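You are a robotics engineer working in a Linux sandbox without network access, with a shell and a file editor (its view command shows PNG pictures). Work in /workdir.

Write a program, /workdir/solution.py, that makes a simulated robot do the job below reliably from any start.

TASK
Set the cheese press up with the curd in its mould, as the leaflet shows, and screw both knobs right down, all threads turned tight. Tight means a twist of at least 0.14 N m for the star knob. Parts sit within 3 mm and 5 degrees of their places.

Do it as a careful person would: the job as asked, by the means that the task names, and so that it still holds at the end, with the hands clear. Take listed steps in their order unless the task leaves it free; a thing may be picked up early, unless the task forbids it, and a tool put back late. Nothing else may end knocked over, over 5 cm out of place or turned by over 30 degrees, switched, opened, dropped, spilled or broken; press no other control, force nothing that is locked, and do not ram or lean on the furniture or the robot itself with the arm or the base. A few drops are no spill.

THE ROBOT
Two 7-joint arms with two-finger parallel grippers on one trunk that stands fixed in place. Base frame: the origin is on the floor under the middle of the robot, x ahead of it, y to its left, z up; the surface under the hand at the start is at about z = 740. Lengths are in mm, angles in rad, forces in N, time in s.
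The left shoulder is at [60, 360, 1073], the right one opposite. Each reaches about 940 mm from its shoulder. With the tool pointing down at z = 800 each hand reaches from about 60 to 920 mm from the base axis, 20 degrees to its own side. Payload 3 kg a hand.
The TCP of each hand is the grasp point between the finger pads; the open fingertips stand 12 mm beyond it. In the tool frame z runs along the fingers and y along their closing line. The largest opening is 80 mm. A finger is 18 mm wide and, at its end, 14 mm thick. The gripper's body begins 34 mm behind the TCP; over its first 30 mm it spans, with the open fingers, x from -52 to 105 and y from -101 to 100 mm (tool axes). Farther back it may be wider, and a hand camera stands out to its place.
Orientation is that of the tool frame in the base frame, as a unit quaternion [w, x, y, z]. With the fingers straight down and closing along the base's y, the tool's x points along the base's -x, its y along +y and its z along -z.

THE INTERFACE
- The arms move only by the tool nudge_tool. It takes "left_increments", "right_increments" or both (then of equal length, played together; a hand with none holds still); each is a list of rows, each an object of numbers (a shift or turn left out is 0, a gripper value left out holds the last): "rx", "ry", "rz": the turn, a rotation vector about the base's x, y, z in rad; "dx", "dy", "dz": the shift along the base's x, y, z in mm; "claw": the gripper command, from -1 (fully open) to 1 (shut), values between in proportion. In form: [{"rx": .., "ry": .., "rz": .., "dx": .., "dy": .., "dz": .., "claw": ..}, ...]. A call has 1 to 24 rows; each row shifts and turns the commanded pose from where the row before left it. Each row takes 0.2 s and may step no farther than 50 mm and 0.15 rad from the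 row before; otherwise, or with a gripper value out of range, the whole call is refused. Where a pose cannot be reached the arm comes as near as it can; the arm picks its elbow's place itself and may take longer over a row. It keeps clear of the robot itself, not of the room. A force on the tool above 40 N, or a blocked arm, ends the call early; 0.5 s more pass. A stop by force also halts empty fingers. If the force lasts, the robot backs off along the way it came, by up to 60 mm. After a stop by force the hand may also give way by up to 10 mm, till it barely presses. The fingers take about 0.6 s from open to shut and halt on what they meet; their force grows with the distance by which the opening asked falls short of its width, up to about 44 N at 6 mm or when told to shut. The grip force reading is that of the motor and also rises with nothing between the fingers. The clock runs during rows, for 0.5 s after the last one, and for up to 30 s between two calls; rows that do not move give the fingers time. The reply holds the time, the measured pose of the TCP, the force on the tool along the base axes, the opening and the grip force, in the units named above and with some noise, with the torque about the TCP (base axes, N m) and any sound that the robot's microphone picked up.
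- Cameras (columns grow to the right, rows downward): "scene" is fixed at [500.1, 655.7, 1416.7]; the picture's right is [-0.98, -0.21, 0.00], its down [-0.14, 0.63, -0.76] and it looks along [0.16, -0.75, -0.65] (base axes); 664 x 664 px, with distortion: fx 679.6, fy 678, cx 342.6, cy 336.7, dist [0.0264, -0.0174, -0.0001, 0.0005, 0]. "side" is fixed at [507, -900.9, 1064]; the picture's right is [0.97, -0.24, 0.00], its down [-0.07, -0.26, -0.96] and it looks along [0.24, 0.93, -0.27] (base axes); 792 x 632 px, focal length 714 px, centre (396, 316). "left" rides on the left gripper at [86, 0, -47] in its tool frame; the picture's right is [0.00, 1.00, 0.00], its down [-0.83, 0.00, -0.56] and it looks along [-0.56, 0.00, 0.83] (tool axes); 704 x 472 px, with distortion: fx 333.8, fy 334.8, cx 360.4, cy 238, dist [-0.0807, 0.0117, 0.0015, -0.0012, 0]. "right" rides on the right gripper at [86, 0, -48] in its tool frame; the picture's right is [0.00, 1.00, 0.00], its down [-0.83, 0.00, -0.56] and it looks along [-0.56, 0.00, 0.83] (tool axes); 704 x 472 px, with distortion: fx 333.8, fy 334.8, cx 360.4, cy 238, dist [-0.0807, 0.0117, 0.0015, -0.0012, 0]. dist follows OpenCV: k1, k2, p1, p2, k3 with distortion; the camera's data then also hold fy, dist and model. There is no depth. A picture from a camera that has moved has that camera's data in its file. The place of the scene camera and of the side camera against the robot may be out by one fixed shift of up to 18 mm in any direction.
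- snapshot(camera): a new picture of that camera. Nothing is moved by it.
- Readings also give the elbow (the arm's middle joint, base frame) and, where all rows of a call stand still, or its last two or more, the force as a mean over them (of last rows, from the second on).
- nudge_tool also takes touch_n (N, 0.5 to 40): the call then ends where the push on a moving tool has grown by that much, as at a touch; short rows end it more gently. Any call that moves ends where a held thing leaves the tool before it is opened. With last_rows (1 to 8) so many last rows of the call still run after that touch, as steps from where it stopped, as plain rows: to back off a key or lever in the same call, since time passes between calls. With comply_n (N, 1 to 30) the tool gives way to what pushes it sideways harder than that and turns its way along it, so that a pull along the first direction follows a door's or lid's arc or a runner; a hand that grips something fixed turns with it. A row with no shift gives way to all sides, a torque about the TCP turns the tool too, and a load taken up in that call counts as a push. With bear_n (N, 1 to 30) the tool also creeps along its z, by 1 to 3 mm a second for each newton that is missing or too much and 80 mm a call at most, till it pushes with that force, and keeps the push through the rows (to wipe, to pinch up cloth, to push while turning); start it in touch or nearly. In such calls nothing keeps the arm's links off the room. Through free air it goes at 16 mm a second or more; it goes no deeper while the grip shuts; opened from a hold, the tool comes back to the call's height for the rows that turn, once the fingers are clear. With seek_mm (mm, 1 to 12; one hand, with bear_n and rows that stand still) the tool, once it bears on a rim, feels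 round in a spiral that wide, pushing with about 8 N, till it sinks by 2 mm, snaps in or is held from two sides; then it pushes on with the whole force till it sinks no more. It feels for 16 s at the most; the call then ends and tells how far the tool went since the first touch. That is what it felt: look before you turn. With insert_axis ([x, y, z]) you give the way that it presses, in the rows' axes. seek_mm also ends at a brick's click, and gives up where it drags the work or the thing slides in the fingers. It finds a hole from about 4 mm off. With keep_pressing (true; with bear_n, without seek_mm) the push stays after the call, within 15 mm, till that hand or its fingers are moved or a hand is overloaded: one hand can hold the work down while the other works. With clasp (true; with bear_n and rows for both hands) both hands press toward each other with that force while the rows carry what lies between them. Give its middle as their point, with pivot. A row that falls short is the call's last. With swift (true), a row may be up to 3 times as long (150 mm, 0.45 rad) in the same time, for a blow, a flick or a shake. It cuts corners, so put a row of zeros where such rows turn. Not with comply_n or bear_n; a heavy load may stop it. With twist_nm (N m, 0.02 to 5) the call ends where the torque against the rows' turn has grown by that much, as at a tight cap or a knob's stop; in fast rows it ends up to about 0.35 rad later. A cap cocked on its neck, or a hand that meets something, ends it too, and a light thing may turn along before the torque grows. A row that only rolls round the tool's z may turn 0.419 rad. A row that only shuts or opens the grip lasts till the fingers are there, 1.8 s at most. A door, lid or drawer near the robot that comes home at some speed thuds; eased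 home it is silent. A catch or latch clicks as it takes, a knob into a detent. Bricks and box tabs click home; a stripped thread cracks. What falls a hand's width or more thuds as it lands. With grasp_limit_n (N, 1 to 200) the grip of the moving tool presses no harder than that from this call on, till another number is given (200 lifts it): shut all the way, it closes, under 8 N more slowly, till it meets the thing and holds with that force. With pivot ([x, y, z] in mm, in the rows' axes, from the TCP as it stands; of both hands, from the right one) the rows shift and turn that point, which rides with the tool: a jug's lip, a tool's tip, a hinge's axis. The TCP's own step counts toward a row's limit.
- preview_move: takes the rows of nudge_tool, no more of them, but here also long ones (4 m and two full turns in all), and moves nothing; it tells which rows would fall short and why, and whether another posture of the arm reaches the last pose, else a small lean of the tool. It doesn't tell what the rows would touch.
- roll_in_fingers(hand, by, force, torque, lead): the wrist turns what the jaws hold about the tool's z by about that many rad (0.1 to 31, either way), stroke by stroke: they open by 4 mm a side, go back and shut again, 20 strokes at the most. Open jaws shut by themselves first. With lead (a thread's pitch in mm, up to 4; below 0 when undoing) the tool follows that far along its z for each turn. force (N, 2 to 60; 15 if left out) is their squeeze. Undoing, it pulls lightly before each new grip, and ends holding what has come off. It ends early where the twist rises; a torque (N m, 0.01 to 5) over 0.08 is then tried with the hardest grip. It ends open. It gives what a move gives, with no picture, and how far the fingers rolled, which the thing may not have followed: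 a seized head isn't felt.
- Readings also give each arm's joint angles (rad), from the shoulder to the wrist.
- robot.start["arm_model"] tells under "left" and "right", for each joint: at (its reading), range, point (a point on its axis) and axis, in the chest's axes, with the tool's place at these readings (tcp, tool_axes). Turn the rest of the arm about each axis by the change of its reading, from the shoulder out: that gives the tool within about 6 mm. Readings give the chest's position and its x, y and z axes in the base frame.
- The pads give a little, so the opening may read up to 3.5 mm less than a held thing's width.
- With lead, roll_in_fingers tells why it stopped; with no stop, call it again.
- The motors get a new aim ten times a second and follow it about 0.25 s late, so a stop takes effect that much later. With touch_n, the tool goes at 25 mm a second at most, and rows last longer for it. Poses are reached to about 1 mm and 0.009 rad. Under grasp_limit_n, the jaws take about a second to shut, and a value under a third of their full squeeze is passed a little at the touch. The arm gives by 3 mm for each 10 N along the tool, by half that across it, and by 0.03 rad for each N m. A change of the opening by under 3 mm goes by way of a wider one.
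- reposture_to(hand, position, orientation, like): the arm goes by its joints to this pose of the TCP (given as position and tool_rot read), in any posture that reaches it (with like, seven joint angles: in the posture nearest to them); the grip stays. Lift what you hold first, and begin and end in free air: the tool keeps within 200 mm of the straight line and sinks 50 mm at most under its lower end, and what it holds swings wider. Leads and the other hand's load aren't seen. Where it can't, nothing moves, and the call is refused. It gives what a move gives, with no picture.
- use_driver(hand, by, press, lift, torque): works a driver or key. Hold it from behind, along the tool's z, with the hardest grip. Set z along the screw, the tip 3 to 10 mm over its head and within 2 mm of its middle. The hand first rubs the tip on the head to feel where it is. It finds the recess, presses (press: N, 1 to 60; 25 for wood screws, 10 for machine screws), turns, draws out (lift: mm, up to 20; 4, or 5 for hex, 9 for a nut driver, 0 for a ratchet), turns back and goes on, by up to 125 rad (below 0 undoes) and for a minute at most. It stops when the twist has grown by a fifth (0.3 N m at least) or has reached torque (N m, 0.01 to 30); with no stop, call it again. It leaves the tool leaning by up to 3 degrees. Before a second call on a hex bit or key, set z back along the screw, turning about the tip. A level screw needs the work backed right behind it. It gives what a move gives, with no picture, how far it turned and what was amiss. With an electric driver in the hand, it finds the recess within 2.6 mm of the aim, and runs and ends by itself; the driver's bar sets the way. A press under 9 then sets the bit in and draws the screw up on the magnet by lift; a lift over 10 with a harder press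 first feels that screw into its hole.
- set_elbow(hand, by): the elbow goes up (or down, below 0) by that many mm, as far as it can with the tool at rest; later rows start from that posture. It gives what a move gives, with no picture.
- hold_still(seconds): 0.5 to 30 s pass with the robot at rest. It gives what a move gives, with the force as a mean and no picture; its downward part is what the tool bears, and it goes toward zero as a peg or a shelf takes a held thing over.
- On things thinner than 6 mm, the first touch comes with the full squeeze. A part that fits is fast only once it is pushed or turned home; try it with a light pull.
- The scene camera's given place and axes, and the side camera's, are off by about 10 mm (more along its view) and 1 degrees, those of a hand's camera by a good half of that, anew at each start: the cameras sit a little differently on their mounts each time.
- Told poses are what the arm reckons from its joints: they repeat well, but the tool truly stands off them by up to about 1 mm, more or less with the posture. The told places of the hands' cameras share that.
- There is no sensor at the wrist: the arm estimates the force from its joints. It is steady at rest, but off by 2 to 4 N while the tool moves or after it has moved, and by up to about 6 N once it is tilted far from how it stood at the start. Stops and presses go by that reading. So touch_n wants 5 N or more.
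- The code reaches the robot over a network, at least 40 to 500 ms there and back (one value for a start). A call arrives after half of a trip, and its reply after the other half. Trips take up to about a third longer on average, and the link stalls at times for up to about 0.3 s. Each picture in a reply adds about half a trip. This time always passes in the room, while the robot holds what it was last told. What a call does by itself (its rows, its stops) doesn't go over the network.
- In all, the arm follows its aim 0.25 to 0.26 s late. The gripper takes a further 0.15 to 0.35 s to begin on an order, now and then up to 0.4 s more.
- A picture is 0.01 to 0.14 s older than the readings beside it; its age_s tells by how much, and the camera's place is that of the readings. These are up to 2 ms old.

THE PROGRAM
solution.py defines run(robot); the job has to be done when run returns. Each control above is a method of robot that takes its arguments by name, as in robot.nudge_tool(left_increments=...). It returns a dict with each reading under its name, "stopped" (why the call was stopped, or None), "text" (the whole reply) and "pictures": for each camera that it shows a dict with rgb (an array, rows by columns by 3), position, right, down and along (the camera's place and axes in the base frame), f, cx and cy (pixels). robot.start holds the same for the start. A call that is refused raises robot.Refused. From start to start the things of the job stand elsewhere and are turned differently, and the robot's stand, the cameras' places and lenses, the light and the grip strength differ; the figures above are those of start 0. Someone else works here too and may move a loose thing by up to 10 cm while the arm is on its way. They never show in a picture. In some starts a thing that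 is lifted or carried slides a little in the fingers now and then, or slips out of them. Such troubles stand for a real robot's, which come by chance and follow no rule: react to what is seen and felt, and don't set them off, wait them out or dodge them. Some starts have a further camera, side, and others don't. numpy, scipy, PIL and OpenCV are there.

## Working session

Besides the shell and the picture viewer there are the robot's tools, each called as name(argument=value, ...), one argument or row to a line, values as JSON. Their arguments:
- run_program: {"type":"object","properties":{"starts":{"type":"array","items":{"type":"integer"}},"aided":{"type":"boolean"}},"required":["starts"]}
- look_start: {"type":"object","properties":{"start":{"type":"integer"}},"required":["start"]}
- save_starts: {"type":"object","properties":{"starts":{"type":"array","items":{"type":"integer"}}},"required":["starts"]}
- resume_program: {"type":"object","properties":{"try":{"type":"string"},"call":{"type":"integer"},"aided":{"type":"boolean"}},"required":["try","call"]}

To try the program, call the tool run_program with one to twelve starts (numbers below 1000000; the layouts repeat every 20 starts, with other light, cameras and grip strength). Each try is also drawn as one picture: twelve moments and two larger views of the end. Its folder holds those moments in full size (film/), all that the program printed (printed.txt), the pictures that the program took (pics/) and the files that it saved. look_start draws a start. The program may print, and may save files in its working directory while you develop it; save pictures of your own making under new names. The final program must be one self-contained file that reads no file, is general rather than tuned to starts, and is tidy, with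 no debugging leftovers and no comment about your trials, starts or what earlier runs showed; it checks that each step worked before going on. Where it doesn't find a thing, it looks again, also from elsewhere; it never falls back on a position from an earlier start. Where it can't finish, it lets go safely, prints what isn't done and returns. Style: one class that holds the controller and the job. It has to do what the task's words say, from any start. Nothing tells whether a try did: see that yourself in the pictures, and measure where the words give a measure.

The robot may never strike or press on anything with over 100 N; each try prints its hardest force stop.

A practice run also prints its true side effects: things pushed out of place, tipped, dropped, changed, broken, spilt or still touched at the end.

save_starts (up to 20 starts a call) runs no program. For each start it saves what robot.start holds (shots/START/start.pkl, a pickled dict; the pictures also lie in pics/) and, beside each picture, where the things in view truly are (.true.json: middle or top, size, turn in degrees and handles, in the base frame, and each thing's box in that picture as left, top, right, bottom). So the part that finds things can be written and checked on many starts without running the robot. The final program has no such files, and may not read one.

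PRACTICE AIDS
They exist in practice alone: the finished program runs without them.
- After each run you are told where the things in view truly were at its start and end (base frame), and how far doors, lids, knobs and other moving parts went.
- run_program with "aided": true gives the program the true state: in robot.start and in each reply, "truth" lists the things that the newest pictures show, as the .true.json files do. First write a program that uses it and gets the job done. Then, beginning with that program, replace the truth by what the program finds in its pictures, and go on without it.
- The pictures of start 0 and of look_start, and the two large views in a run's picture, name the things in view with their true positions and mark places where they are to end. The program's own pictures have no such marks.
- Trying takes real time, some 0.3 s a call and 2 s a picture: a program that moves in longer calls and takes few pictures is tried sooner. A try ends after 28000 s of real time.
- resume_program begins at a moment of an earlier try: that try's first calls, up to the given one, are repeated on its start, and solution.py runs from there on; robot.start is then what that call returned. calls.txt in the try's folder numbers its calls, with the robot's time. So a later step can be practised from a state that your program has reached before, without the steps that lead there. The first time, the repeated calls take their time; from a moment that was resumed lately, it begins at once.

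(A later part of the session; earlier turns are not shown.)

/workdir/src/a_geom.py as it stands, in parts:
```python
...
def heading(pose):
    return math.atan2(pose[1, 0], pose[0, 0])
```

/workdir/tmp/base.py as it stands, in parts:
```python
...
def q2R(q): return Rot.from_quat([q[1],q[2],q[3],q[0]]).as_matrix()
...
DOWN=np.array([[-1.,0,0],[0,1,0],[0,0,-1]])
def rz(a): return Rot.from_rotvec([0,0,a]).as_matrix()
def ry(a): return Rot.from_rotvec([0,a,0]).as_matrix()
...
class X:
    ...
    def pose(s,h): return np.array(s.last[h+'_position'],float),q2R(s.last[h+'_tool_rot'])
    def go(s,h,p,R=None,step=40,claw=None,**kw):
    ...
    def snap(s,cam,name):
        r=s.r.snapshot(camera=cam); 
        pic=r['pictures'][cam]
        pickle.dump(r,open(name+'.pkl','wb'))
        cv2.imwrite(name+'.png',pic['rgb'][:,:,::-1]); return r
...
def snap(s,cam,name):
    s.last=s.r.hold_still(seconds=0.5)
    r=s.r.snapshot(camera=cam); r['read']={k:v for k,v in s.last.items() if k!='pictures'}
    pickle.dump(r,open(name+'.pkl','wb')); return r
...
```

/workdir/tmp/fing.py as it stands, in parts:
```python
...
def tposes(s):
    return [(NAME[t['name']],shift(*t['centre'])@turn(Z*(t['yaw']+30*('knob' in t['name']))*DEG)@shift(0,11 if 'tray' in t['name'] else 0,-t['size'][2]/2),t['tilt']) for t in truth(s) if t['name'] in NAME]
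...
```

View /workdir/start0/pics/000_scene.png

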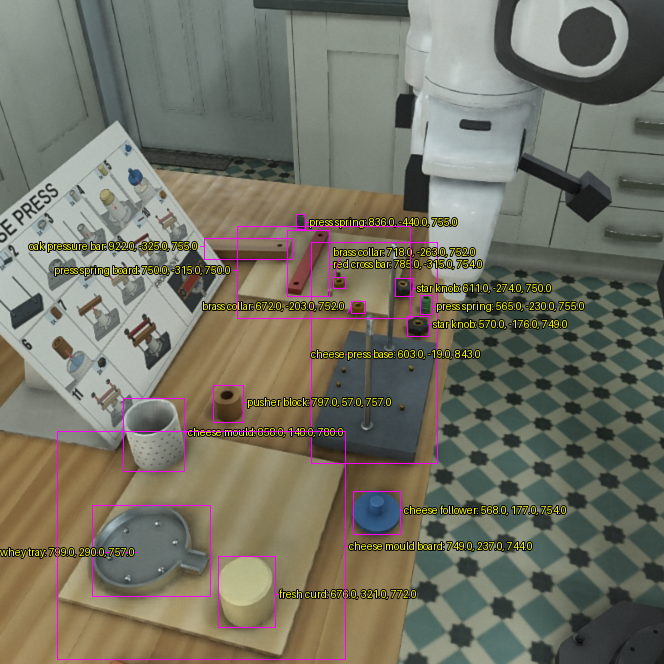

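```bash
cd /workdir && cat tmp/lay.txt; cat tmp/pk.py tmp/z.py; cat shots/0/pics/000_scene.true.json | head -60; ls runs runs/004_start0
```

```text
START 0 [507.4, 141.2, 1092.6] [579.1, -261.6, 995.0] ['scene', 'right', 'left', 'side'] [-0.1, 0.1, 1072.9]
    brass collar         [672.0, -203.0, 752.0] [22.0, 21.0, 9.0] -93.0 0 [748.0, 757.0] 
    brass collar         [718.0, -263.0, 752.0] [22.0, 21.0, 9.0] 156.0 0 [748.0, 757.0] 
    cheese follower      [568.0, 177.0, 754.0] [56.0, 56.0, 28.0] -90.0 0 [740.0, 768.0] 
    cheese mould         [858.0, 148.0, 780.0] [64.0, 64.0, 64.0] 25.0 0 [748.0, 812.0] 
    cheese mould board   [749.0, 237.0, 744.0] [250.0, 250.0, 8.0] -92.0 0 [740.0, 748.0] 
    cheese press base    [603.0, -19.0, 843.0] [220.0, 135.0, 206.0] 90.0 0 [740.0, 946.0] 
    fresh curd           [676.0, 321.0, 772.0] [54.0, 54.0, 48.0] -92.0 0 [748.0, 796.0] 
    oak pressure bar     [922.0, -325.0, 755.0] [196.0, 40.0, 18.0] -175.0 3 [740.0, 769.0] 
    press spring         [565.0, -230.0, 755.0] [16.0, 16.0, 30.0] 175.0 0 [740.0, 770.0] 
    press spring         [836.0, -440.0, 755.0] [16.0, 16.0, 30.0] -116.0 0 [740.0, 770.0] 
    press spring board   [750.0, -315.0, 750.0] [230.0, 260.0, 20.0] -90.0 0 [740.0, 760.0] 
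    pusher block         [797.0, 57.0, 757.0] [36.0, 36.0, 35.0] -50.0 0 [740.0, 775.0] 
    red cross bar        [785.0, -315.0, 754.0] [192.0, 24.0, 12.0] -90.0 0 [748.0, 760.0] 
    star knob            [570.0, -176.0, 749.0] [35.0, 35.0, 19.0] -163.0 0 [740.0, 759.0] 
    star knob            [611.0, -274.0, 750.0] [35.0, 35.0, 19.0] 174.0 7 [738.0, 762.0] 
    whey tray            [799.0, 290.0, 757.0] [104.0, 126.0, 18.0] -92.0 0 [748.0, 766.0] 
START 1 [628.9, 226.1, 1055.3] [584.7, -300.8, 989.8] ['scene', 'right', 'left', 'side'] [0.1, 0.1, 1072.9]
    brass collar         [669.0, -398.0, 752.0] [22.0, 21.0, 9.0] -95.0 0 [748.0, 757.0] 
    brass collar         [928.0, -303.0, 744.0] [22.0, 21.0, 9.0] 11.0 0 [740.0, 749.0] 
    cheese follower      [578.0, -47.0, 754.0] [56.0, 56.0, 28.0] 118.0 0 [740.0, 768.0] 
    cheese mould         [815.0, 181.0, 780.0] [64.0, 64.0, 64.0] -93.0 0 [748.0, 812.0] 
    cheese mould board   [753.0, 254.0, 744.0] [250.0, 250.0, 8.0] -93.0 0 [740.0, 748.0] 
    cheese press base    [783.0, 14.0, 843.0] [220.0, 135.0, 206.0] -179.0 0 [740.0, 946.0] 
    fresh curd           [571.0, 251.0, 764.0] [54.0, 54.0, 48.0] 115.0 0 [740.0, 788.0] 
    oak pressure bar     [850.0, -315.0, 757.0] [196.0, 40.0, 18.0] -90.0 0 [748.0, 766.0] 
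    press spring         [645.0, -22.0, 755.0] [16.0, 16.0, 30.0] -15.0 0 [740.0, 770.0] 
    press spring         [716.0, -344.0, 763.0] [16.0, 16.0, 30.0] 10.0 0 [748.0, 778.0] 
    press spring board   [750.0, -315.0, 750.0] [230.0, 260.0, 20.0] -90.0 0 [740.0, 760.0] 
    pusher block         [689.0, -111.0, 757.0] [36.0, 36.0, 35.0] 110.0 0 [740.0, 775.0] 
    red cross bar        [785.0, -315.0, 754.0] [192.0, 24.0, 12.0] -90.0 0 [748.0, 760.0] 
    star knob            [576.0, -319.0, 749.0] [35.0, 35.0, 19.0] -135.0 0 [740.0, 759.0] 
    star knob            [594.0, -146.0, 749.0] [35.0, 35.0, 19.0] -174.0 0 [740.0, 759.0] 
    whey tray            [771.0, 318.0, 757.0] [104.0, 126.0, 18.0] -45.0 0 [748.0, 766.0] 
START 2 [605.0, 252.9, 997.2] [492.7, -225.1, 1048.8] ['scene', 'right', 'left', 'side'] [0.1, 0.0, 1073.1]
    brass collar         [605.0, -40.0, 744.0] [22.0, 21.0, 9.0] -111.0 0 [740.0, 749.0] 
    brass collar         [777.0, -140.0, 744.0] [22.0, 21.0, 9.0] 169.0 0 [740.0, 749.0] 
    cheese follower      [673.0, 183.0, 762.0] [56.0, 56.0, 28.0] 14.0 0 [748.0, 776.0] 
    cheese mould         [801.0, 182.0, 780.0] [64.0, 64.0, 64.0] 150.0 0 [748.0, 812.0] 
    cheese mould board   [761.0, 264.0, 744.0] [250.0, 250.0, 8.0] -87.0 0 [740.0, 748.0] 
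    cheese press base    [761.0, 24.0, 843.0] [220.0, 135.0, 206.0] 0.0 0 [740.0, 946.0] 
    fresh curd           [683.0, 342.0, 772.0] [54.0, 54.0, 48.0] -87.0 0 [748.0, 796.0] 
    oak pressure bar     [947.0, -380.0, 749.0] [196.0, 40.0, 18.0] -115.0 0 [740.0, 758.0] 
import pickle,cv2,numpy as np,sys
def load(f):
    r=pickle.load(open(f,'rb')); return list(r['pictures'].values())[0]
def show(files,out,cols,scale=1.0,flip=True):
    ims=[load(f)['rgb'][:,:,::-1] for f in files]
    if flip: ims=[i[::-1,::-1] if i.shape[0]==472 else i for i in ims]
    grid(ims,out,cols,scale)
def grid(ims,out,cols,scale=1.0):
    h=max(i.shape[0] for i in ims); w=max(i.shape[1] for i in ims)
    rows=(len(ims)+cols-1)//cols
    M=np.zeros((rows*h,cols*w,3),np.uint8)
    for k,i in enumerate(ims):
        M[(k//cols)*h:(k//cols)*h+i.shape[0],(k%cols)*w:(k%cols)*w+i.shape[1]]=i
    if scale!=1: M=cv2.resize(M,None,fx=scale,fy=scale,interpolation=cv2.INTER_AREA if scale<1 else cv2.INTER_CUBIC)
    cv2.imwrite(out,M)
if __name__=='__main__':
    show(sys.argv[4:],sys.argv[1],int(sys.argv[2]),float(sys.argv[3]))
from fing import *
M=pickle.load(open('tmp/mounts.pkl','rb'))
from scipy.optimize import least_squares
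r=pickle.load(open('runs/002_start0/leaf0.pkl','rb')); v=make_view('left',r['pictures']['left'],[779.3,-50.2,1079.4],80)
C=inverse(v.tool@M[0,'left']); U=np.array([(324,210),(945,212),(968,676),(299,676)])/1.8
def f(x):
    x0,y0,w,l,a=x; P=np.array([(x0,y0-w,742),(x0,y0+w,742),(x0+l*math.cos(a),y0+w,742+l*math.sin(a)),(x0+l*math.cos(a),y0-w,742+l*math.sin(a))])
    return np.r_[(project(v,carry(C,P))-U).ravel(),(x0+l/2*math.cos(a)-1014),742+l/2*math.sin(a)-873]
q=least_squares(f,[930,-54,175,300,1.]); print(q.x,q.fun)
import collections; S=collections.defaultdict(list)
for s in range(4):
  for h in('left','right'):
    V=[loadv(f'runs/004_start{s}/{h}{k}.pkl') for k in range(4)]
    def col(v,P):
        u=project(v,carry(inverse(v.tool@M[s,h]),P)); ok=in_picture(v,u)&(u[:,1]<335); u=u[ok].round().astype(int)
        c=np.log(v.rgb[u[:,1],u[:,0]]+6.); return np.c_[c.mean(1),c[:,0]-c[:,1],c[:,1]-c[:,2]]
    G=np.array([(x,y,740) for x in range(550,930,10) for y in range(-600,400,10)])
    a=[col(v,G) for v in V]; a=[c[(c[:,1]>.12)&(c[:,2]>.15)] for c in a]; ref=np.median(np.vstack(a),0); print(s,h,ref,np.array([np.median(c,0)-ref for c in a]).std(0))
    for n,T,t in tposes(s):
        r={'knob':11,'collar':8,'spring':6.3,'pusher':13,'mould':30.6,'follower':18,'curd':14,'tray':20,'base':50}.get(n,8 if 'bar' in n else 100); z={'follower':7.4,'tray':3,'spring':29}.get(n,SHAPES[n].height)
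        for v in V:
            c=col(v,carry(T,circle(r,z)[:,:3]))
            if len(c)>8 and np.linalg.norm(v.tool[:3,3]-T[:3,3])<430: S[n].append(np.median(c,0)-ref)
for n in S: print(n.ljust(13),len(S[n]),np.percentile(S[n],[8,50,92],axis=0).T.round(2).tolist())
{"time_s": 0.0, "things": [{"name": "cheese press base", "centre": [603.0, -19.0, 843.0], "size": [220.0, 135.0, 206.0], "yaw": 90.0, "tilt": 0, "foot_top_z": [740.0, 946.0], "box": [311, 242, 437, 463]}, {"name": "whey tray", "centre": [799.0, 290.0, 757.0], "size": [104.0, 126.0, 18.0], "yaw": -92.0, "tilt": 0, "foot_top_z": [748.0, 766.0], "box": [92, 505, 210, 596]}, {"name": "cheese mould", "centre": [858.0, 148.0, 780.0], "size": [64.0, 64.0, 64.0], "yaw": 25.0, "tilt": 0, "foot_top_z": [748.0, 812.0], "box": [123, 398, 184, 471]}, {"name": "fresh curd", "centre": [676.0, 321.0, 772.0], "size": [54.0, 54.0, 48.0], "yaw": -92.0, "tilt": 0, "foot_top_z": [748.0, 796.0], "box": [218, 556, 275, 627]}, {"name": "cheese follower", "centre": [568.0, 177.0, 754.0], "size": [56.0, 56.0, 28.0], "yaw": -90.0, "tilt": 0, "foot_top_z": [740.0, 768.0], "box": [353, 491, 400, 534]}, {"name": "pusher block", "centre": [797.0, 57.0, 757.0], "size": [36.0, 36.0, 35.0], "yaw": -50.0, "tilt": 0, "foot_top_z": [740.0, 775.0], "box": [213, 385, 243, 422]}, {"name": "oak pressure bar", "centre": [922.0, -325.0, 755.0], "size": [196.0, 40.0, 18.0], "yaw": -175.0, "tilt": 3, "foot_top_z": [740.0, 769.0], "box": [204, 238, 292, 259]}, {"name": "red cross bar", "centre": [785.0, -315.0, 754.0], "size": [192.0, 24.0, 12.0], "yaw": -90.0, "tilt": 0, "foot_top_z": [748.0, 760.0], "box": [287, 230, 329, 296]}, {"name": "press spring", "centre": [836.0, -440.0, 755.0], "size": [16.0, 16.0, 30.0], "yaw": -116.0, "tilt": 0, "foot_top_z":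 [740.0, 770.0], "box": [296, 214, 305, 229]}, {"name": "brass collar", "centre": [672.0, -203.0, 752.0], "size": [22.0, 21.0, 9.0], "yaw": -93.0, "tilt": 0, "foot_top_z": [748.0, 757.0], "box": [351, 301, 365, 313]}, {"name": "press spring", "centre": [565.0, -230.0, 755.0], "size": [16.0, 16.0, 30.0], "yaw": 175.0, "tilt": 0, "foot_top_z": [740.0, 770.0], "box": [420, 295, 432, 314]}, {"name": "brass collar", "centre": [718.0, -263.0, 752.0], "size": [22.0, 21.0, 9.0], "yaw": 156.0, "tilt": 0, "foot_top_z": [748.0, 757.0], "box": [333, 277, 345, 288]}, {"name": "star knob", "centre": [570.0, -176.0, 749.0], "size": [35.0, 35.0, 19.0], "yaw": -163.0, "tilt": 0, "foot_top_z": [740.0, 759.0], "box": [407, 316, 429, 336]}, {"name": "star knob", "centre": [611.0, -274.0, 750.0], "size": [35.0, 35.0, 19.0], "yaw": 174.0, "tilt": 7, "foot_top_z": [738.0, 762.0], "box": [395, 278, 413, 296]}, {"name": "press spring board", "centre": [750.0, -315.0, 750.0], "size": [230.0, 260.0, 20.0], "yaw": -90.0, "tilt": 0, "foot_top_z": [740.0, 760.0], "box": [237, 226, 410, 318]}, {"name": "cheese mould board", "centre": [749.0, 237.0, 744.0], "size": [250.0, 250.0, 8.0], "yaw": -92.0, "tilt": 0, "foot_top_z": [740.0, 748.0], "box": [57, 431, 345, 659]}]}runs:
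002_start0
003_start0
004_start0
004_start1
004_start2
004_start3

runs/004_start0:
calls.txt
film
film.png
left0.pkl
left1.pkl
left2.pkl
left3.pkl
left4.pkl
pics
printed.txt
right0.pkl
right1.pkl
right2.pkl
right3.pkl
right4.pkl
solution.py
```

```bash
cd /workdir && cat > tmp/lay2.py <<'EOF'
from fing import *
AB={'base':'B','tray':'T','mould':'M','curd':'C','follower':'F','pusher':'P','oak bar':'O','spring':'s','red bar':'R','collar':'c','knob':'k'}
for s in range(20):
    o=[]
    for n,T,t in sorted(tposes(s),key=lambda e:list(SHAPES).index(e[0])):
        if n not in AB: continue
        o.append(f"{AB[n]}{T[0,3]:.0f},{T[1,3]:.0f}"+(f"@{heading(T)/DEG:.0f}" if n in('base','tray','oak bar','red bar') else '')+(f"t{t}" if t else ''))
    print(s,' '.join(o))
EOF
python3 tmp/lay2.py; cat runs/004_start0/calls.txt | head -12; cat runs/002_start0/printed.txt | head -40
```

```text
0 B603,-19@90 T810,290@-92 M858,148 C676,321 F568,177 P797,57 O922,-325@-175t3 s836,-440 s565,-230 R785,-315@-90 c672,-203 c718,-263 k570,-176 k611,-274t7
1 B783,14@-179 T779,326@-45 M815,181 C571,251 F578,-47 P689,-111 O850,-315@-90 s645,-22 s716,-344 R785,-315@-90 c928,-303 c669,-398 k594,-146 k576,-319
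2 B761,24@0 T866,328@172 M801,182 C683,342 F673,183 P624,-162 O947,-380@-115 s816,-110 s605,-81 R785,-315@-90 c605,-40 c777,-140 k565,-256 k650,-396
3 B771,-96@-89 T887,257@102t5 M766,143 C568,303 F587,16 P604,160t17 O919,-434@-147t3 s557,-328 s553,-110 R785,-367@-90 c564,-281 c696,-521 k601,-215 k635,-386
4 B651,-69@-10 T894,308@148t7 M837,171 C678,348 F639,72 P877,-45 O738,-497@-102t3 s844,-402 s668,-226 R566,-393@-77 c846,-251 c592,-193 k570,-255 k781,-349
5 B695,-115@36 T812,226@0 M843,92 C660,234 F694,87 P598,151 O851,-410@-90 s678,-485 s797,-561 R786,-411@-90 c746,-553 c560,-515 k734,-273 k578,-406
6 B765,-90@-90 T836,262@6 M866,96t12 C682,297 F623,-5 P878,-136 O917,-402@-24t4 s832,-497 s593,-346 R747,-447@-87 c591,-266 c648,-579 k650,-266 k622,-494
7 B795,54@-82 T838,393@-103 M748,233 C675,427 F578,403 P584,163 O792,-160@3 s603,78 s673,-378 R763,-310@-90 c826,-347 c681,-261 k574,-161 k563,-363
8 B718,5@92 T589,233@-110t4 M720,178 C675,377 F817,206 P603,390 O890,-316@129t5 s865,-92 s552,-280 R773,-262@-93 c651,-252 c693,-419 k572,-204 k626,-319
9 B696,-60@-74 T890,318@-167t7 M797,188 C675,327 F572,134 P792,103t15 O831,-206@90 s882,-181 s751,-324 R785,-315@-90 c819,-472 c565,-292 k634,-302 k605,-375t6
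10 B778,21@89 T891,367@-159t7 M855,222 C578,306 F588,87 P584,166 O592,-207@98t8 s690,-172 s778,-173 R675,-428@-24 c710,-249 c612,-66 k660,-225 k793,-278
11 B785,-83@97 T895,284@74t5 M843,117 C675,277 F608,156t11 P618,-177 O670,-526@-3 s859,-227 s672,-232 R785,-365@-90 c820,-492 c926,-346 k566,-289 k643,-374
12 B753,-43@3 T866,278@-126 M751,144 C687,319 F569,329 P579,-118 O911,-354@-161t4 s563,52 s549,-190 R785,-315@-90 c703,-475 c801,-455 k679,-207 k673,-263
13 B755,1@-177 T819,416@-93 M766,243 C686,449 F607,358t9 P632,159 O912,-204@-4t3 s796,-355 s809,101 R576,24@113 c570,-182 c665,-224 k720,-287 k582,-311
14 B767,158@-93 T824,509@87 M809,339 C649,522 F584,234 P615,142 O887,-175@81t11 s819,-118 s656,-29 R563,8@-74 c877,59 c665,-274 k622,-130 k794,-190
15 B686,75@7 T811,386@-92 M839,233 C677,417 F598,226t9 P599,464 O688,-420@21 s783,-112 s873,33 R845,-222@-174 c585,-117 c819,-107 k695,-74 k610,-240t7
16 B782,-47@-82 T808,263@80 M773,137 C675,312 F606,96t10 P680,207 O847,-315@-92 s673,56 s620,-10 R782,-313@-92 c635,-61 c614,-161 k627,-253 k606,-408t8
17 B765,-40@-88 T719,197@119 M874,136t11 C575,270 F596,60 P877,32 O905,-349@147t4 s557,-381 s581,-425 R785,-315@-90 c788,-181 c625,-191t25 k561,-272 k665,-310
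18 B680,-106@167 T835,230@87 M734,45 C680,222 F601,100 P629,-256 O889,-510@-111t8 s787,-518 s884,-205 R669,-574@-178 c671,-421 c648,-469 k568,-256 k565,-352
19 B759,12@64 T903,300@91t5 M701,202 C675,377 F598,282t9 P590,63 O893,-350@91t14 s611,-101 s737,-423 R785,-265@-90 c675,-247 c604,-377 k570,-152 k570,-285
1 2.0 s nudge_tool
2 3.8 s nudge_tool
3 5.1 s hold_still
4 5.5 s snapshot
5 7.9 s nudge_tool
6 9.2 s hold_still
7 9.6 s snapshot
8 12.3 s nudge_tool
9 13.7 s hold_still
10 14.1 s snapshot
11 16.3 s nudge_tool
12 17.6 s hold_still
['Refused', 'start']
time: 1.8
left_position: [507.6, 141.3, 1092.5]
left_tool_rot: [-0.001, 0.0, 1.0, 0.0]
left_contact_force: [0.1, -0.4, -0.1]
left_ft_torque: [0.12, -0.02, 0.13]
left_grip_width: 80.0
left_grip_force: 0.1
left_joint angles: [0.356, -0.164, 0.094, 2.199, 0.017, 1.107, 0.442]
left_elbow: [85.2, 342.9, 1397.8]
right_position: [500.2, -379.1, 1079.2]
right_tool_rot: [0.001, 0.0, 1.0, 0.001]
right_contact_force: [-0.2, -0.5, -1.9]
right_ft_torque: [0.02, 0.07, 0.02]
right_grip_width: 80.0
right_grip_force: 0.1
right_joint angles: [-0.002, -0.33, -0.04, 2.402, -0.012, 1.068, -0.035]
right_elbow: [35.9, -363.0, 1398.9]
right joints allow a turn about the tool's z of: [2.269, -4.363]
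chest position: [0.1, 0.2, 1072.9]
chest axes: [[1.0, -0.0001, -0.0002], [0.0001, 1.0, -0.0001], [0.0002, 0.0001, 1.0]]
dict_keys(['stopped', 'text', 'time', 'left_position', 'left_tool_rot', 'left_contact_force', 'left_ft_torque', 'left_grip_width', 'left_grip_force', 'left_joint angles', 'left_elbow', 'right_position', 'right_tool_rot', 'right_contact_force', 'right_ft_torque', 'right_grip_width', 'right_grip_force', 'right_joint angles', 'right_elbow', "right joints allow a turn about the tool's z of", 'chest position', 'chest axes', 'pictures']) dict_keys([])
time: 4.6
left_position: [779.3, -50.2, 1079.4]
left_tool_rot: [0.174, -0.002, 0.985, 0.003]
left_contact_force: [-1.7, -1.3, 0.2]
left_ft_torque: [0.0, -0.17, -0.14]
left_grip_width: 80.0
left_grip_force: 0.0
left_joint angles: [0.515, 0.852, 0.082, 0.855, -0.274, 1.152, 0.641]
left_elbow: [311.1, 209.9, 1218.9]
right_position: [500.1, -379.2, 1079.8]
right_tool_rot: [0.0, 0.0, 1.0, 0.0]
right_contact_force: [0.2, 0.1, -2.9]
right_ft_torque: [0.02, -0.15, -0.03]
right_grip_width: 80.0
right_grip_force: 0.0
right_joint angles: [-0.002, -0.33, -0.038, 2.4, -0.014, 1.07, -0.033]
right_elbow: [35.9, -363.0, 1398.9]
left joints allow a turn about the tool's z of: [4.363, -1.571]
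```

```bash
cd /workdir && cat > tmp/ebase.py <<'EOF'
np.set_printoptions(suppress=True,precision=2,linewidth=200)
def show(r,h,tag=''):
    print(tag,'t',r['time'],'p',r[h+'_position'],'F',r[h+'_contact_force'],'T',r[h+'_ft_torque'],'w',r[h+'_grip_width'],'g',r[h+'_grip_force'],'q7',r[h+'_joint angles'][6],'|',r['stopped'], '|', [l for l in r['text'].split('\n') if not l.startswith(('left','right','chest','time'))])
def claw(w): return float(np.clip(1-w/40.,-1,1))
def grip(x,h,c,n=1,**kw):
    x.last=x.r.nudge_tool(**{h+'_increments':[dict(claw=c)]*n},**kw); return x.last
def RR(yaw,tilt=0): return rz(math.radians(yaw))@ry(-math.radians(tilt))@DOWN
def up(x,h,z):
    p,R=x.pose(h); x.go(h,[p[0],p[1],z],R)
def turnto(x,h,p,yaw,tilt=0):
    p0,R0=x.pose(h); y0=math.degrees(math.atan2(R0[1,1],R0[0,1]))-90
    y0=x.yaw.get(h,0); n=int(abs(yaw-y0)//120)+1
    for k in range(1,n+1): x.go(h,p0+(np.array(p,float)-p0)*k/n,RR(y0+(yaw-y0)*k/n,tilt))
    x.yaw[h]=yaw
def pick(x,h,p,yaw,w,tilt=0,lim=200,zs=1030):
    up(x,h,zs); grip(x,h,claw(w)); turnto(x,h,[p[0],p[1],zs],yaw,tilt); x.go(h,[p[0],p[1],p[2]+30],RR(yaw,tilt)); x.go(h,p,RR(yaw,tilt),step=10); show(x.last,h,'at')
    grip(x,h,1,grasp_limit_n=lim); show(x.last,h,'shut'); up(x,h,zs); show(x.last,h,'lifted')
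def place(x,h,p,yaw,w,tilt=0,zs=1030,zpre=None,touch=6):
    turnto(x,h,[p[0],p[1],zs],yaw,tilt); x.go(h,[p[0],p[1],zpre or p[2]+20],RR(yaw,tilt)); x.go(h,[p[0],p[1],zpre or p[2]+20],RR(yaw,tilt)); show(x.last,h,'pre')
    x.go(h,p,RR(yaw,tilt),step=5,touch_n=touch); show(x.last,h,'down')
    grip(x,h,claw(w),2); show(x.last,h,'open'); up(x,h,zs)
EOF
cat > tmp/e1.py <<'EOF'
def run(robot):
    x=X(robot); x.yaw={}
    h='right'
    x.go(h,[520,-450,1040]); show(x.last,h,'park')
    for k in range(3): x.last=robot.nudge_tool(right_increments=[dict(dx=0.)]); show(x.last,h,'zero')
    for k in range(4): x.last=robot.nudge_tool(right_increments=[dict(dx=0.3)]); show(x.last,h,'small')
    h='left'
    # tray: grip opposite the spout (spout world direction: yaw-90)
    a=math.radians(-92+90); c=np.array([810,290.])
    pick(x,h,[*(c+50.5*np.array([math.cos(a),math.sin(a)])),748+17],-92,18)
    place(x,h,[603-50.5,-19,762.5+15],90,18)
    pick(x,h,[858,148,748+48],0,80,tilt=10)
    place(x,h,[603,-19,765.5+46],-50,76,tilt=10)
    pick(x,h,[676,321,748+42],0,80,lim=4)
    place(x,h,[603,-19,765.5+40],-50,66,zpre=880)
    pick(x,h,[568,177,740+23],0,40)
    place(x,h,[603,-19,813.5+21],-50,26,zpre=870)
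    pick(x,h,[797,57,740+29],0,60)
    place(x,h,[603,-19,821+27],-50,46,zpre=890)
    x.go(h,[520,300,1040],DOWN)
    x.snap('scene','s0'); x.snap('left','l0')
EOF
cat tmp/base.py tmp/ebase.py tmp/e1.py > solution.py
```

```text
(no output)
```

run_program(
  starts=[0],
)

```text
start 0: the program ran to its end; ended at 146 s after 79 calls; force stops 0; side effects: none; picture: runs/005_start0/film.png
truly, at the start (base frame, mm): cheese press base middle [603.0, -19.0, 843.0], turned 90.0 degrees; whey tray middle [799.0, 290.0, 757.0], turned -92.0 degrees; cheese mould middle [858.0, 148.0, 780.0], turned 25.0 degrees; fresh curd middle [676.0, 321.0, 772.0], turned -92.0 degrees; cheese follower middle [568.0, 177.0, 754.0], turned -90.0 degrees; pusher block middle [797.0, 57.0, 757.0], turned -50.0 degrees; oak pressure bar middle [922.0, -325.0, 755.0], turned -175.0 degrees; red cross bar middle [785.0, -315.0, 754.0], turned -90.0 degrees; press spring middle [836.0, -440.0, 755.0], turned -116.0 degrees; brass collar middle [672.0, -203.0, 752.0], turned -93.0 degrees; press spring middle [565.0, -230.0, 755.0], turned 175.0 degrees; brass collar middle [718.0, -263.0, 752.0], turned 156.0 degrees; star knob middle [570.0, -176.0, 749.0], turned -163.0 degrees; star knob middle [611.0, -274.0, 750.0], turned 174.0 degrees; press spring board middle [750.0, -315.0, 750.0], turned -90.0 degrees; cheese mould board middle [749.0, 237.0, 744.0], turned -92.0 degrees
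truly, at the end (base frame, mm): cheese press base middle [603.0, -19.0, 843.0], turned 90.0 degrees; whey tray middle [799.0, 290.0, 757.0], turned -92.0 degrees; cheese mould middle [601.0, -14.0, 796.0], turned -26.0 degrees; fresh curd middle [601.0, -14.0, 788.0], turned -141.0 degrees; cheese follower middle [601.0, -13.0, 826.0], turned -140.0 degrees; pusher block middle [607.0, -33.0, 843.0], turned -107.0 degrees; oak pressure bar middle [922.0, -325.0, 755.0], turned -175.0 degrees; red cross bar middle [785.0, -315.0, 754.0], turned -90.0 degrees; press spring middle [836.0, -440.0, 755.0], turned -116.0 degrees; brass collar middle [672.0, -203.0, 752.0], turned -93.0 degrees; press spring middle [565.0, -230.0, 755.0], turned 175.0 degrees; brass collar middle [718.0, -263.0, 752.0], turned 156.0 degrees; star knob middle [570.0, -176.0, 749.0], turned -163.0 degrees; star knob middle [611.0, -274.0, 750.0], turned 174.0 degrees; cheese mould board middle [749.0, 237.0, 744.0], turned -92.0 degrees; orange t-shirt middle [671.0, 511.0, 751.0], its own corners (two of the hem, then the upper outer ends) [[790.0, 535.0, 753.0], [788.0, 469.0, 749.0], [702.0, 441.0, 749.0], [703.0, 584.0, 751.0]], the middle of its top edge [796.0, 514.0, 748.0], 27% lying open
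e now lies on the row's line, as far along as the tool got"]
open t 88.3 p [603.5, -19.4, 839.2] F [-1.6, -0.4, -1.6] T [0.12, -0.25, 0.04] w 65.8 g 0.0 q7 -0.407 | None | []
at t 100.1 p [568.0, 176.3, 762.9] F [-2.1, -0.3, 1.2] T [0.14, -0.23, 0.21] w 39.5 g 0.0 q7 0.059 | None | []
shut t 101.6 p [567.9, 176.1, 762.4] F [-2.0, 0.0, 0.9] T [-0.02, -0.25, 0.08] w 15.0 g 44.2 q7 0.059 | None | []
lifted t 103.9 p [567.1, 176.6, 1029.7] F [2.3, 1.0, -1.4] T [-0.05, 0.01, 0.01] w 15.0 g 44.3 q7 0.337 | None | []
pre t 109.2 p [603.9, -18.2, 870.9] F [0.6, -1.4, 0.9] T [0.09, -0.01, 0.03] w 15.0 g 44.4 q7 -0.408 | None | []
STOP stopped in row 7 (left hand): the force on the tool changed by as much as was asked; the commanded pose now lies on the row's line, as far along as the tool got
down t 111.5 p [603.1, -19.3, 849.8] F [-0.5, -0.3, -0.3] T [0.03, -0.18, 0.01] w 15.0 g 43.5 q7 -0.407 | stopped in row 7 (left hand): the force on the tool changed by as much as was asked; the commanded pose now lies on the row's line, as far along as the tool got | ["stopped in row 7 (left hand): the force on the tool changed by as much as was asked; the commanded pose now lies on the row's line, as far along as the tool got"]
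open t 113.0 p [603.1, -19.3, 849.9] F [-0.5, -0.2, 0.0] T [0.09, -0.15, 0.09] w 26.0 g 0.1 q7 -0.407 | None | []
at t 123.9 p [796.9, 57.3, 770.0] F [2.0, -0.5, 0.2] T [0.09, 0.13, 0.12] w 60.0 g 0.1 q7 0.337 | None | []
shut t 125.9 p [796.7, 57.3, 769.2] F [1.4, 0.2, 0.1] T [0.07, 0.15, 0.01] w 34.5 g 44.3 q7 0.332 | None | []
lifted t 128.4 p [794.9, 57.9, 1005.4] F [-0.3, -0.9, 0.6] T [0.19, -0.08, -0.02] w 34.5 g 44.4 q7 0.363 | None | []
pre t 133.8 p [602.3, -18.7, 889.1] F [0.2, -0.7, -0.5] T [0.22, 0.08, 0.04] w 34.5 g 44.4 q7 -0.223 | None | []
STOP stopped in row 6 (left hand): the force on the tool changed by as much as was asked; the commanded pose now lies on the row's line, as far along as the tool got
down t 135.9 p [603.8, -18.9, 868.7] F [0.3, -0.1, 1.9] T [0.02, -0.17, 0.11] w 34.5 g 43.9 q7 -0.222 | stopped in row 6 (left hand): the force on the tool changed by as much as was asked; the commanded pose now lies on the row's line, as far along as the tool got | ["stopped in row 6 (left hand): the force on the tool changed by as much as was asked; the commanded pose now lies on the row's line, as far along as the tool got"]
open t 137.4 p [603.8, -18.9, 869.0] F [0.4, 0.1, 1.2] T [0.04, -0.13, 0.1] w 46.5 g 0.0 q7 -0.222 | None | []
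```

```bash
cd /workdir && cut -c1-190 runs/005_start0/printed.txt | head -36
```

```text
park t 2.0 p [520.0, -449.8, 1039.7] F [-0.4, -1.1, -1.6] T [0.12, 0.04, 0.1] w 80.0 g 0.1 q7 -0.176 | None | []
zero t 3.0 p [520.1, -449.6, 1039.7] F [-1.3, -1.1, -1.5] T [0.16, -0.12, 0.09] w 80.0 g 0.1 q7 -0.173 | None | []
zero t 4.0 p [520.1, -449.6, 1039.7] F [-1.1, -1.0, -1.7] T [0.16, -0.12, 0.07] w 80.0 g 0.1 q7 -0.173 | None | []
zero t 5.1 p [520.1, -449.6, 1039.7] F [-1.0, -0.9, -2.0] T [0.12, -0.14, 0.08] w 80.0 g 0.0 q7 -0.171 | None | []
small t 6.1 p [520.1, -449.6, 1039.7] F [-1.0, -1.0, -1.7] T [0.16, -0.14, 0.08] w 80.0 g 0.1 q7 -0.171 | None | []
small t 7.2 p [520.1, -449.6, 1039.7] F [-1.0, -1.2, -1.7] T [0.21, -0.15, 0.06] w 80.0 g 0.0 q7 -0.173 | None | []
small t 8.3 p [521.2, -449.5, 1039.7] F [-1.3, -1.3, -1.7] T [0.17, -0.16, 0.07] w 80.0 g 0.0 q7 -0.171 | None | []
small t 9.3 p [521.1, -449.6, 1039.8] F [-1.1, -1.3, -1.7] T [0.18, -0.13, 0.11] w 80.0 g 0.1 q7 -0.171 | None | []
at t 19.4 p [859.0, 287.3, 779.9] F [1.5, -0.9, -0.8] T [0.07, 0.0, 0.08] w 18.5 g 0.0 q7 -1.489 | None | []
shut t 21.0 p [859.1, 287.4, 780.0] F [1.6, -0.7, -0.6] T [0.04, -0.03, 0.01] w 0.0 g 30.5 q7 -1.497 | None | []
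lifted t 23.1 p [856.6, 288.2, 970.8] F [-0.3, -0.2, 0.4] T [0.05, -0.08, 0.09] w 0.0 g 30.6 q7 -1.513 | None | []
pre t 33.2 p [552.2, -18.9, 796.1] F [1.0, -1.4, 0.7] T [0.17, 0.09, 0.03] w 0.0 g 30.9 q7 1.888 | None | []
down t 34.8 p [552.5, -19.4, 777.6] F [-0.4, -0.6, 0.8] T [0.05, -0.11, 0.03] w 0.0 g 31.0 q7 1.881 | None | []
open t 36.5 p [552.5, -19.4, 777.7] F [-0.2, -0.9, 1.0] T [0.15, -0.11, 0.07] w 18.0 g 0.1 q7 1.888 | None | []
at t 49.0 p [858.0, 148.5, 796.4] F [-0.2, 0.5, -1.2] T [0.01, -0.12, -0.06] w 80.0 g 0.0 q7 0.194 | None | []
shut t 51.0 p [858.0, 148.2, 796.5] F [-0.4, 0.3, -1.0] T [-0.07, -0.11, 0.02] w 63.0 g 43.7 q7 0.194 | None | []
lifted t 53.2 p [857.9, 148.2, 1030.0] F [-0.7, -0.1, -1.2] T [0.04, -0.1, -0.01] w 63.0 g 44.0 q7 0.222 | None | []
pre t 58.9 p [603.4, -18.6, 831.7] F [-0.8, 0.5, -0.7] T [-0.02, -0.11, 0.03] w 63.0 g 43.8 q7 -0.497 | None | []
down t 60.7 p [602.8, -18.7, 812.6] F [-1.8, -0.5, 2.3] T [-0.01, -0.19, 0.08] w 63.0 g 43.6 q7 -0.513 | None | []
open t 62.3 p [603.0, -18.6, 811.5] F [-1.1, 0.1, 0.3] T [0.06, -0.2, -0.03] w 76.0 g 0.1 q7 -0.513 | None | []
at t 73.3 p [675.5, 320.6, 789.9] F [-0.6, -1.0, 0.5] T [0.29, 0.01, 0.0] w 80.0 g 0.0 q7 -0.23 | None | []
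shut t 76.4 p [675.6, 320.6, 790.3] F [-0.8, -1.5, 0.0] T [0.27, -0.01, 0.02] w 50.0 g 1.7 q7 -0.237 | None | []
lifted t 78.5 p [676.2, 320.6, 1029.5] F [-0.3, -0.1, -0.7] T [0.06, -0.03, -0.02] w 46.8 g 3.5 q7 -0.061 | None | []
pre t 84.0 p [603.1, -19.0, 880.3] F [1.5, 0.7, -0.6] T [0.11, 0.18, -0.09] w 46.8 g 3.2 q7 -0.384 | None | []
STOP stopped in row 10 (left hand): the force on the tool changed by as much as was asked; the commanded pose now lies on the row's line, as far along as the tool got
down t 86.8 p [603.5, -19.4, 839.3] F [-1.2, -0.4, -1.2] T [0.05, -0.18, 0.0] w 46.8 g 3.4 q7 -0.407 | stopped in row 10 (left hand): the force on the tool changed by as much as was asked; t
open t 88.3 p [603.5, -19.4, 839.2] F [-1.6, -0.4, -1.6] T [0.12, -0.25, 0.04] w 65.8 g 0.0 q7 -0.407 | None | []
at t 100.1 p [568.0, 176.3, 762.9] F [-2.1, -0.3, 1.2] T [0.14, -0.23, 0.21] w 39.5 g 0.0 q7 0.059 | None | []
shut t 101.6 p [567.9, 176.1, 762.4] F [-2.0, 0.0, 0.9] T [-0.02, -0.25, 0.08] w 15.0 g 44.2 q7 0.059 | None | []
lifted t 103.9 p [567.1, 176.6, 1029.7] F [2.3, 1.0, -1.4] T [-0.05, 0.01, 0.01] w 15.0 g 44.3 q7 0.337 | None | []
pre t 109.2 p [603.9, -18.2, 870.9] F [0.6, -1.4, 0.9] T [0.09, -0.01, 0.03] w 15.0 g 44.4 q7 -0.408 | None | []
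STOP stopped in row 7 (left hand): the force on the tool changed by as much as was asked; the commanded pose now lies on the row's line, as far along as the tool got
down t 111.5 p [603.1, -19.3, 849.8] F [-0.5, -0.3, -0.3] T [0.03, -0.18, 0.01] w 15.0 g 43.5 q7 -0.407 | stopped in row 7 (left hand): the force on the tool changed by as much as was asked;
open t 113.0 p [603.1, -19.3, 849.9] F [-0.5, -0.2, 0.0] T [0.09, -0.15, 0.09] w 26.0 g 0.1 q7 -0.407 | None | []
at t 123.9 p [796.9, 57.3, 770.0] F [2.0, -0.5, 0.2] T [0.09, 0.13, 0.12] w 60.0 g 0.1 q7 0.337 | None | []
shut t 125.9 p [796.7, 57.3, 769.2] F [1.4, 0.2, 0.1] T [0.07, 0.15, 0.01] w 34.5 g 44.3 q7 0.332 | None | []
```

View /workdir/runs/005_start0/film.png

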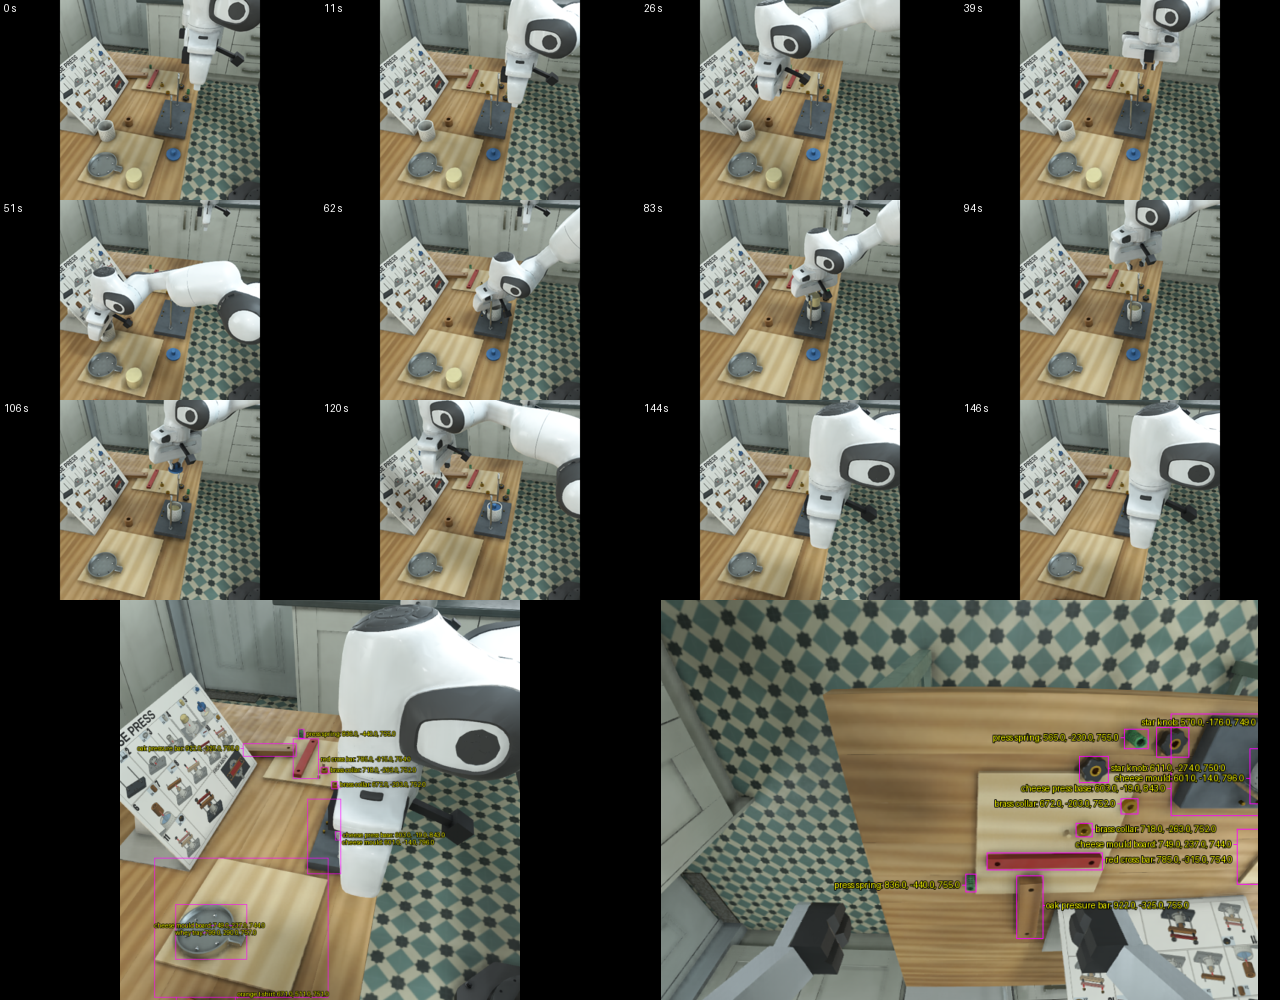

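```bash
cd /workdir && cat > tmp/e2.py <<'EOF'
def run(robot):
    x=X(robot); x.yaw={}
    h='right'
    # lag test
    p=np.array(x.last['right_position']); 
    rng=np.random.default_rng(1)
    def step(d,n=1,tag=''):
        nonlocal p
        d=np.array(d,float); x.last=robot.nudge_tool(right_increments=[dict(dx=d[0]/n,dy=d[1]/n,dz=d[2]/n)]*n); p=p+d
        print(tag,d,np.array(x.last['right_position'])-p,Rot.from_matrix(q2R(x.last['right_tool_rot'])@DOWN.T).as_rotvec()*1000)
    step((100,0,0),3); step((0,0,0)); step((0,0,-20)); step((0,0,-5)); step((0,0,-5)); step((0,0,-5)); step((0,0,-2)); step((1,0,-2)); step((0,1,-2)); step((0,0,-2));step((0,-1,-2)); step((0,0,-2)); step((0,0,20)); step((0,0,-20)); step((0,0,-20),10)
    step((250,0,0),6,'far'); print(x.last['text'][:300]); step((-250,0,0),6,'back')
    pick(x,h,[565,-230,740+23],0,40)
    place(x,h,[603,-99,945.5+15],0,40,zpre=975)
    print(x.last['text'])
    pick(x,h,[570,-176,740+14],0,60)
    turnto(x,h,[603,-99,1000],0); x.go(h,[603,-99,966],RR(0)); x.go(h,[603,-99,964],RR(0)); show(x.last,h,'pre')
    x.snap(h,'k0')
    x.go(h,[603,-99,930],RR(0),step=3,touch_n=6); show(x.last,h,'down')
    x.snap(h,'k1')
    for k in range(3):
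        x.last=robot.roll_in_fingers(hand=h,by=6.283,lead=1.25,force=15); show(x.last,h,'roll'); print({k:v for k,v in x.last.items() if not k.startswith(('left','right','chest','text'))})
        x.snap(h,'k%d'%(k+2))
    grip(x,h,-1); up(x,h,1030)
    # push the base
    turnto(x,h,[720,-19,1000],0); grip(x,h,1); x.go(h,[700,-19,758]); x.go(h,[660,-19,758],step=3,touch_n=25); show(x.last,h,'push')
    x.go(h,[720,-19,758]); up(x,h,1030)
    x.snap('scene','s0')
EOF
cat tmp/base.py tmp/ebase.py tmp/e2.py > solution.py
```

```text
(no output)
```

run_program(
  starts=[0],
)

```text
start 0: the program ran to its end; ended at 182 s after 64 calls; force stops 0; side effects: none; picture: runs/006_start0/film.png
truly, at the start (base frame, mm): cheese press base middle [603.0, -19.0, 843.0], turned 90.0 degrees; whey tray middle [799.0, 290.0, 757.0], turned -92.0 degrees; cheese mould middle [858.0, 148.0, 780.0], turned 25.0 degrees; fresh curd middle [676.0, 321.0, 772.0], turned -92.0 degrees; cheese follower middle [568.0, 177.0, 754.0], turned -90.0 degrees; pusher block middle [797.0, 57.0, 757.0], turned -50.0 degrees; oak pressure bar middle [922.0, -325.0, 755.0], turned -175.0 degrees; red cross bar middle [785.0, -315.0, 754.0], turned -90.0 degrees; press spring middle [836.0, -440.0, 755.0], turned -116.0 degrees; brass collar middle [672.0, -203.0, 752.0], turned -93.0 degrees; press spring middle [565.0, -230.0, 755.0], turned 175.0 degrees; brass collar middle [718.0, -263.0, 752.0], turned 156.0 degrees; star knob middle [570.0, -176.0, 749.0], turned -163.0 degrees; star knob middle [611.0, -274.0, 750.0], turned 174.0 degrees; press spring board middle [750.0, -315.0, 750.0], turned -90.0 degrees; cheese mould board middle [749.0, 237.0,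 744.0], turned -92.0 degrees
truly, at the end (base frame, mm): cheese press base middle [605.0, -21.0, 843.0], turned 88.0 degrees; whey tray middle [799.0, 290.0, 757.0], turned -92.0 degrees; cheese mould middle [858.0, 148.0, 780.0], turned 25.0 degrees; fresh curd middle [676.0, 321.0, 772.0], turned -92.0 degrees; cheese follower middle [568.0, 177.0, 754.0], turned -90.0 degrees; pusher block middle [797.0, 57.0, 757.0], turned -50.0 degrees; oak pressure bar middle [922.0, -325.0, 755.0], turned -175.0 degrees; red cross bar middle [785.0, -315.0, 754.0], turned -90.0 degrees; press spring middle [836.0, -440.0, 755.0], turned -116.0 degrees; brass collar middle [672.0, -203.0, 752.0], turned -93.0 degrees; press spring middle [602.0, -101.0, 782.0], turned 168.0 degrees; brass collar middle [718.0, -263.0, 752.0], turned 156.0 degrees; star knob middle [602.0, -101.0, 942.0], turned -179.0 degrees; star knob middle [611.0, -274.0, 750.0], turned 174.0 degrees; cheese press leaflet middle [1014.0, -54.0, 873.0], turned -90.0 degrees; cheese mould board middle [749.0, 237.0, 744.0], turned -92.0 degrees
-176.1, 753.6] F [-1.7, 0.1, 0.4] T [0.11, -0.13, -0.09] w 33.2 g 44.0 q7 0.485 | None | []
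lifted t 56.6 p [569.7, -176.3, 1030.2] F [0.2, 0.4, -3.6] T [-0.05, -0.04, -0.05] w 33.2 g 43.9 q7 0.36 | None | []
pre t 60.2 p [602.8, -98.5, 963.5] F [-1.7, -0.4, -1.9] T [0.19, -0.08, 0.08] w 33.2 g 43.8 q7 0.504 | None | []
STOP stopped in row 6 (right hand): the force on the tool changed by as much as was asked; the commanded pose now lies on the row's line, as far along as the tool got
down t 64.1 p [602.7, -98.6, 950.5] F [-3.2, -0.2, -2.0] T [0.05, -0.19, 0.16] w 33.2 g 44.1 q7 0.508 | stopped in row 6 (right hand): the force on the tool changed by as much as was asked; the commanded pose now lies on the row's line, as far along as the tool got | ["stopped in row 6 (right hand): the force on the tool changed by as much as was asked; the commanded pose now lies on the row's line, as far along as the tool got"]
roll t 96.4 p [601.9, -98.8, 949.5] F [-1.5, -0.9, -2.0] T [0.16, -0.21, -0.06] w 51.5 g 0.0 q7 0.503 | None | ['fingers rolled: 6.283', 'strokes: 3']
{'stopped': None, 'time': 96.4, 'fingers rolled': 6.283, 'strokes': 3, 'pictures': {}}
roll t 130.2 p [601.8, -98.7, 947.9] F [-1.0, -1.2, -2.5] T [0.21, -0.03, -0.04] w 51.5 g 0.0 q7 0.51 | None | ['fingers rolled: 6.283', 'strokes: 3']
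{'stopped': None, 'time': 130.2, 'fingers rolled': 6.283, 'strokes': 3, 'pictures': {}}
roll t 164.1 p [602.1, -98.9, 946.9] F [0.5, -1.3, -2.4] T [0.16, -0.11, 0.16] w 51.5 g 0.0 q7 0.531 | None | ['fingers rolled: 6.283', 'strokes: 3']
{'stopped': None, 'time': 164.1, 'fingers rolled': 6.283, 'strokes': 3, 'pictures': {}}
STOP stopped in row 7 (right hand): the arm was blocked (hand on something outside); the commanded pose is now the measured one
STOP stopped in row 6 (right hand): the arm was blocked (hand on something outside); the commanded pose is now the measured one
push t 176.7 p [700.2, -16.3, 790.6] F [-2.4, -1.4, -1.2] T [0.14, -0.27, -0.13] w 0.0 g 33.8 q7 0.559 | stopped in row 6 (right hand): the arm was blocked (hand on something outside); the commanded pose is now the measured one | ['the right wrist leant on something, up to 44 N', 'hardest press of base, trunk or arm so far: 44 N', 'stops so far: 2', 'stopped in row 6 (right hand): the arm was blocked (hand on something outside); the commanded pose is now the measured one']
STOP stopped in row 1 (right hand): the arm was blocked (hand on something outside); the commanded pose is now the measured one
```

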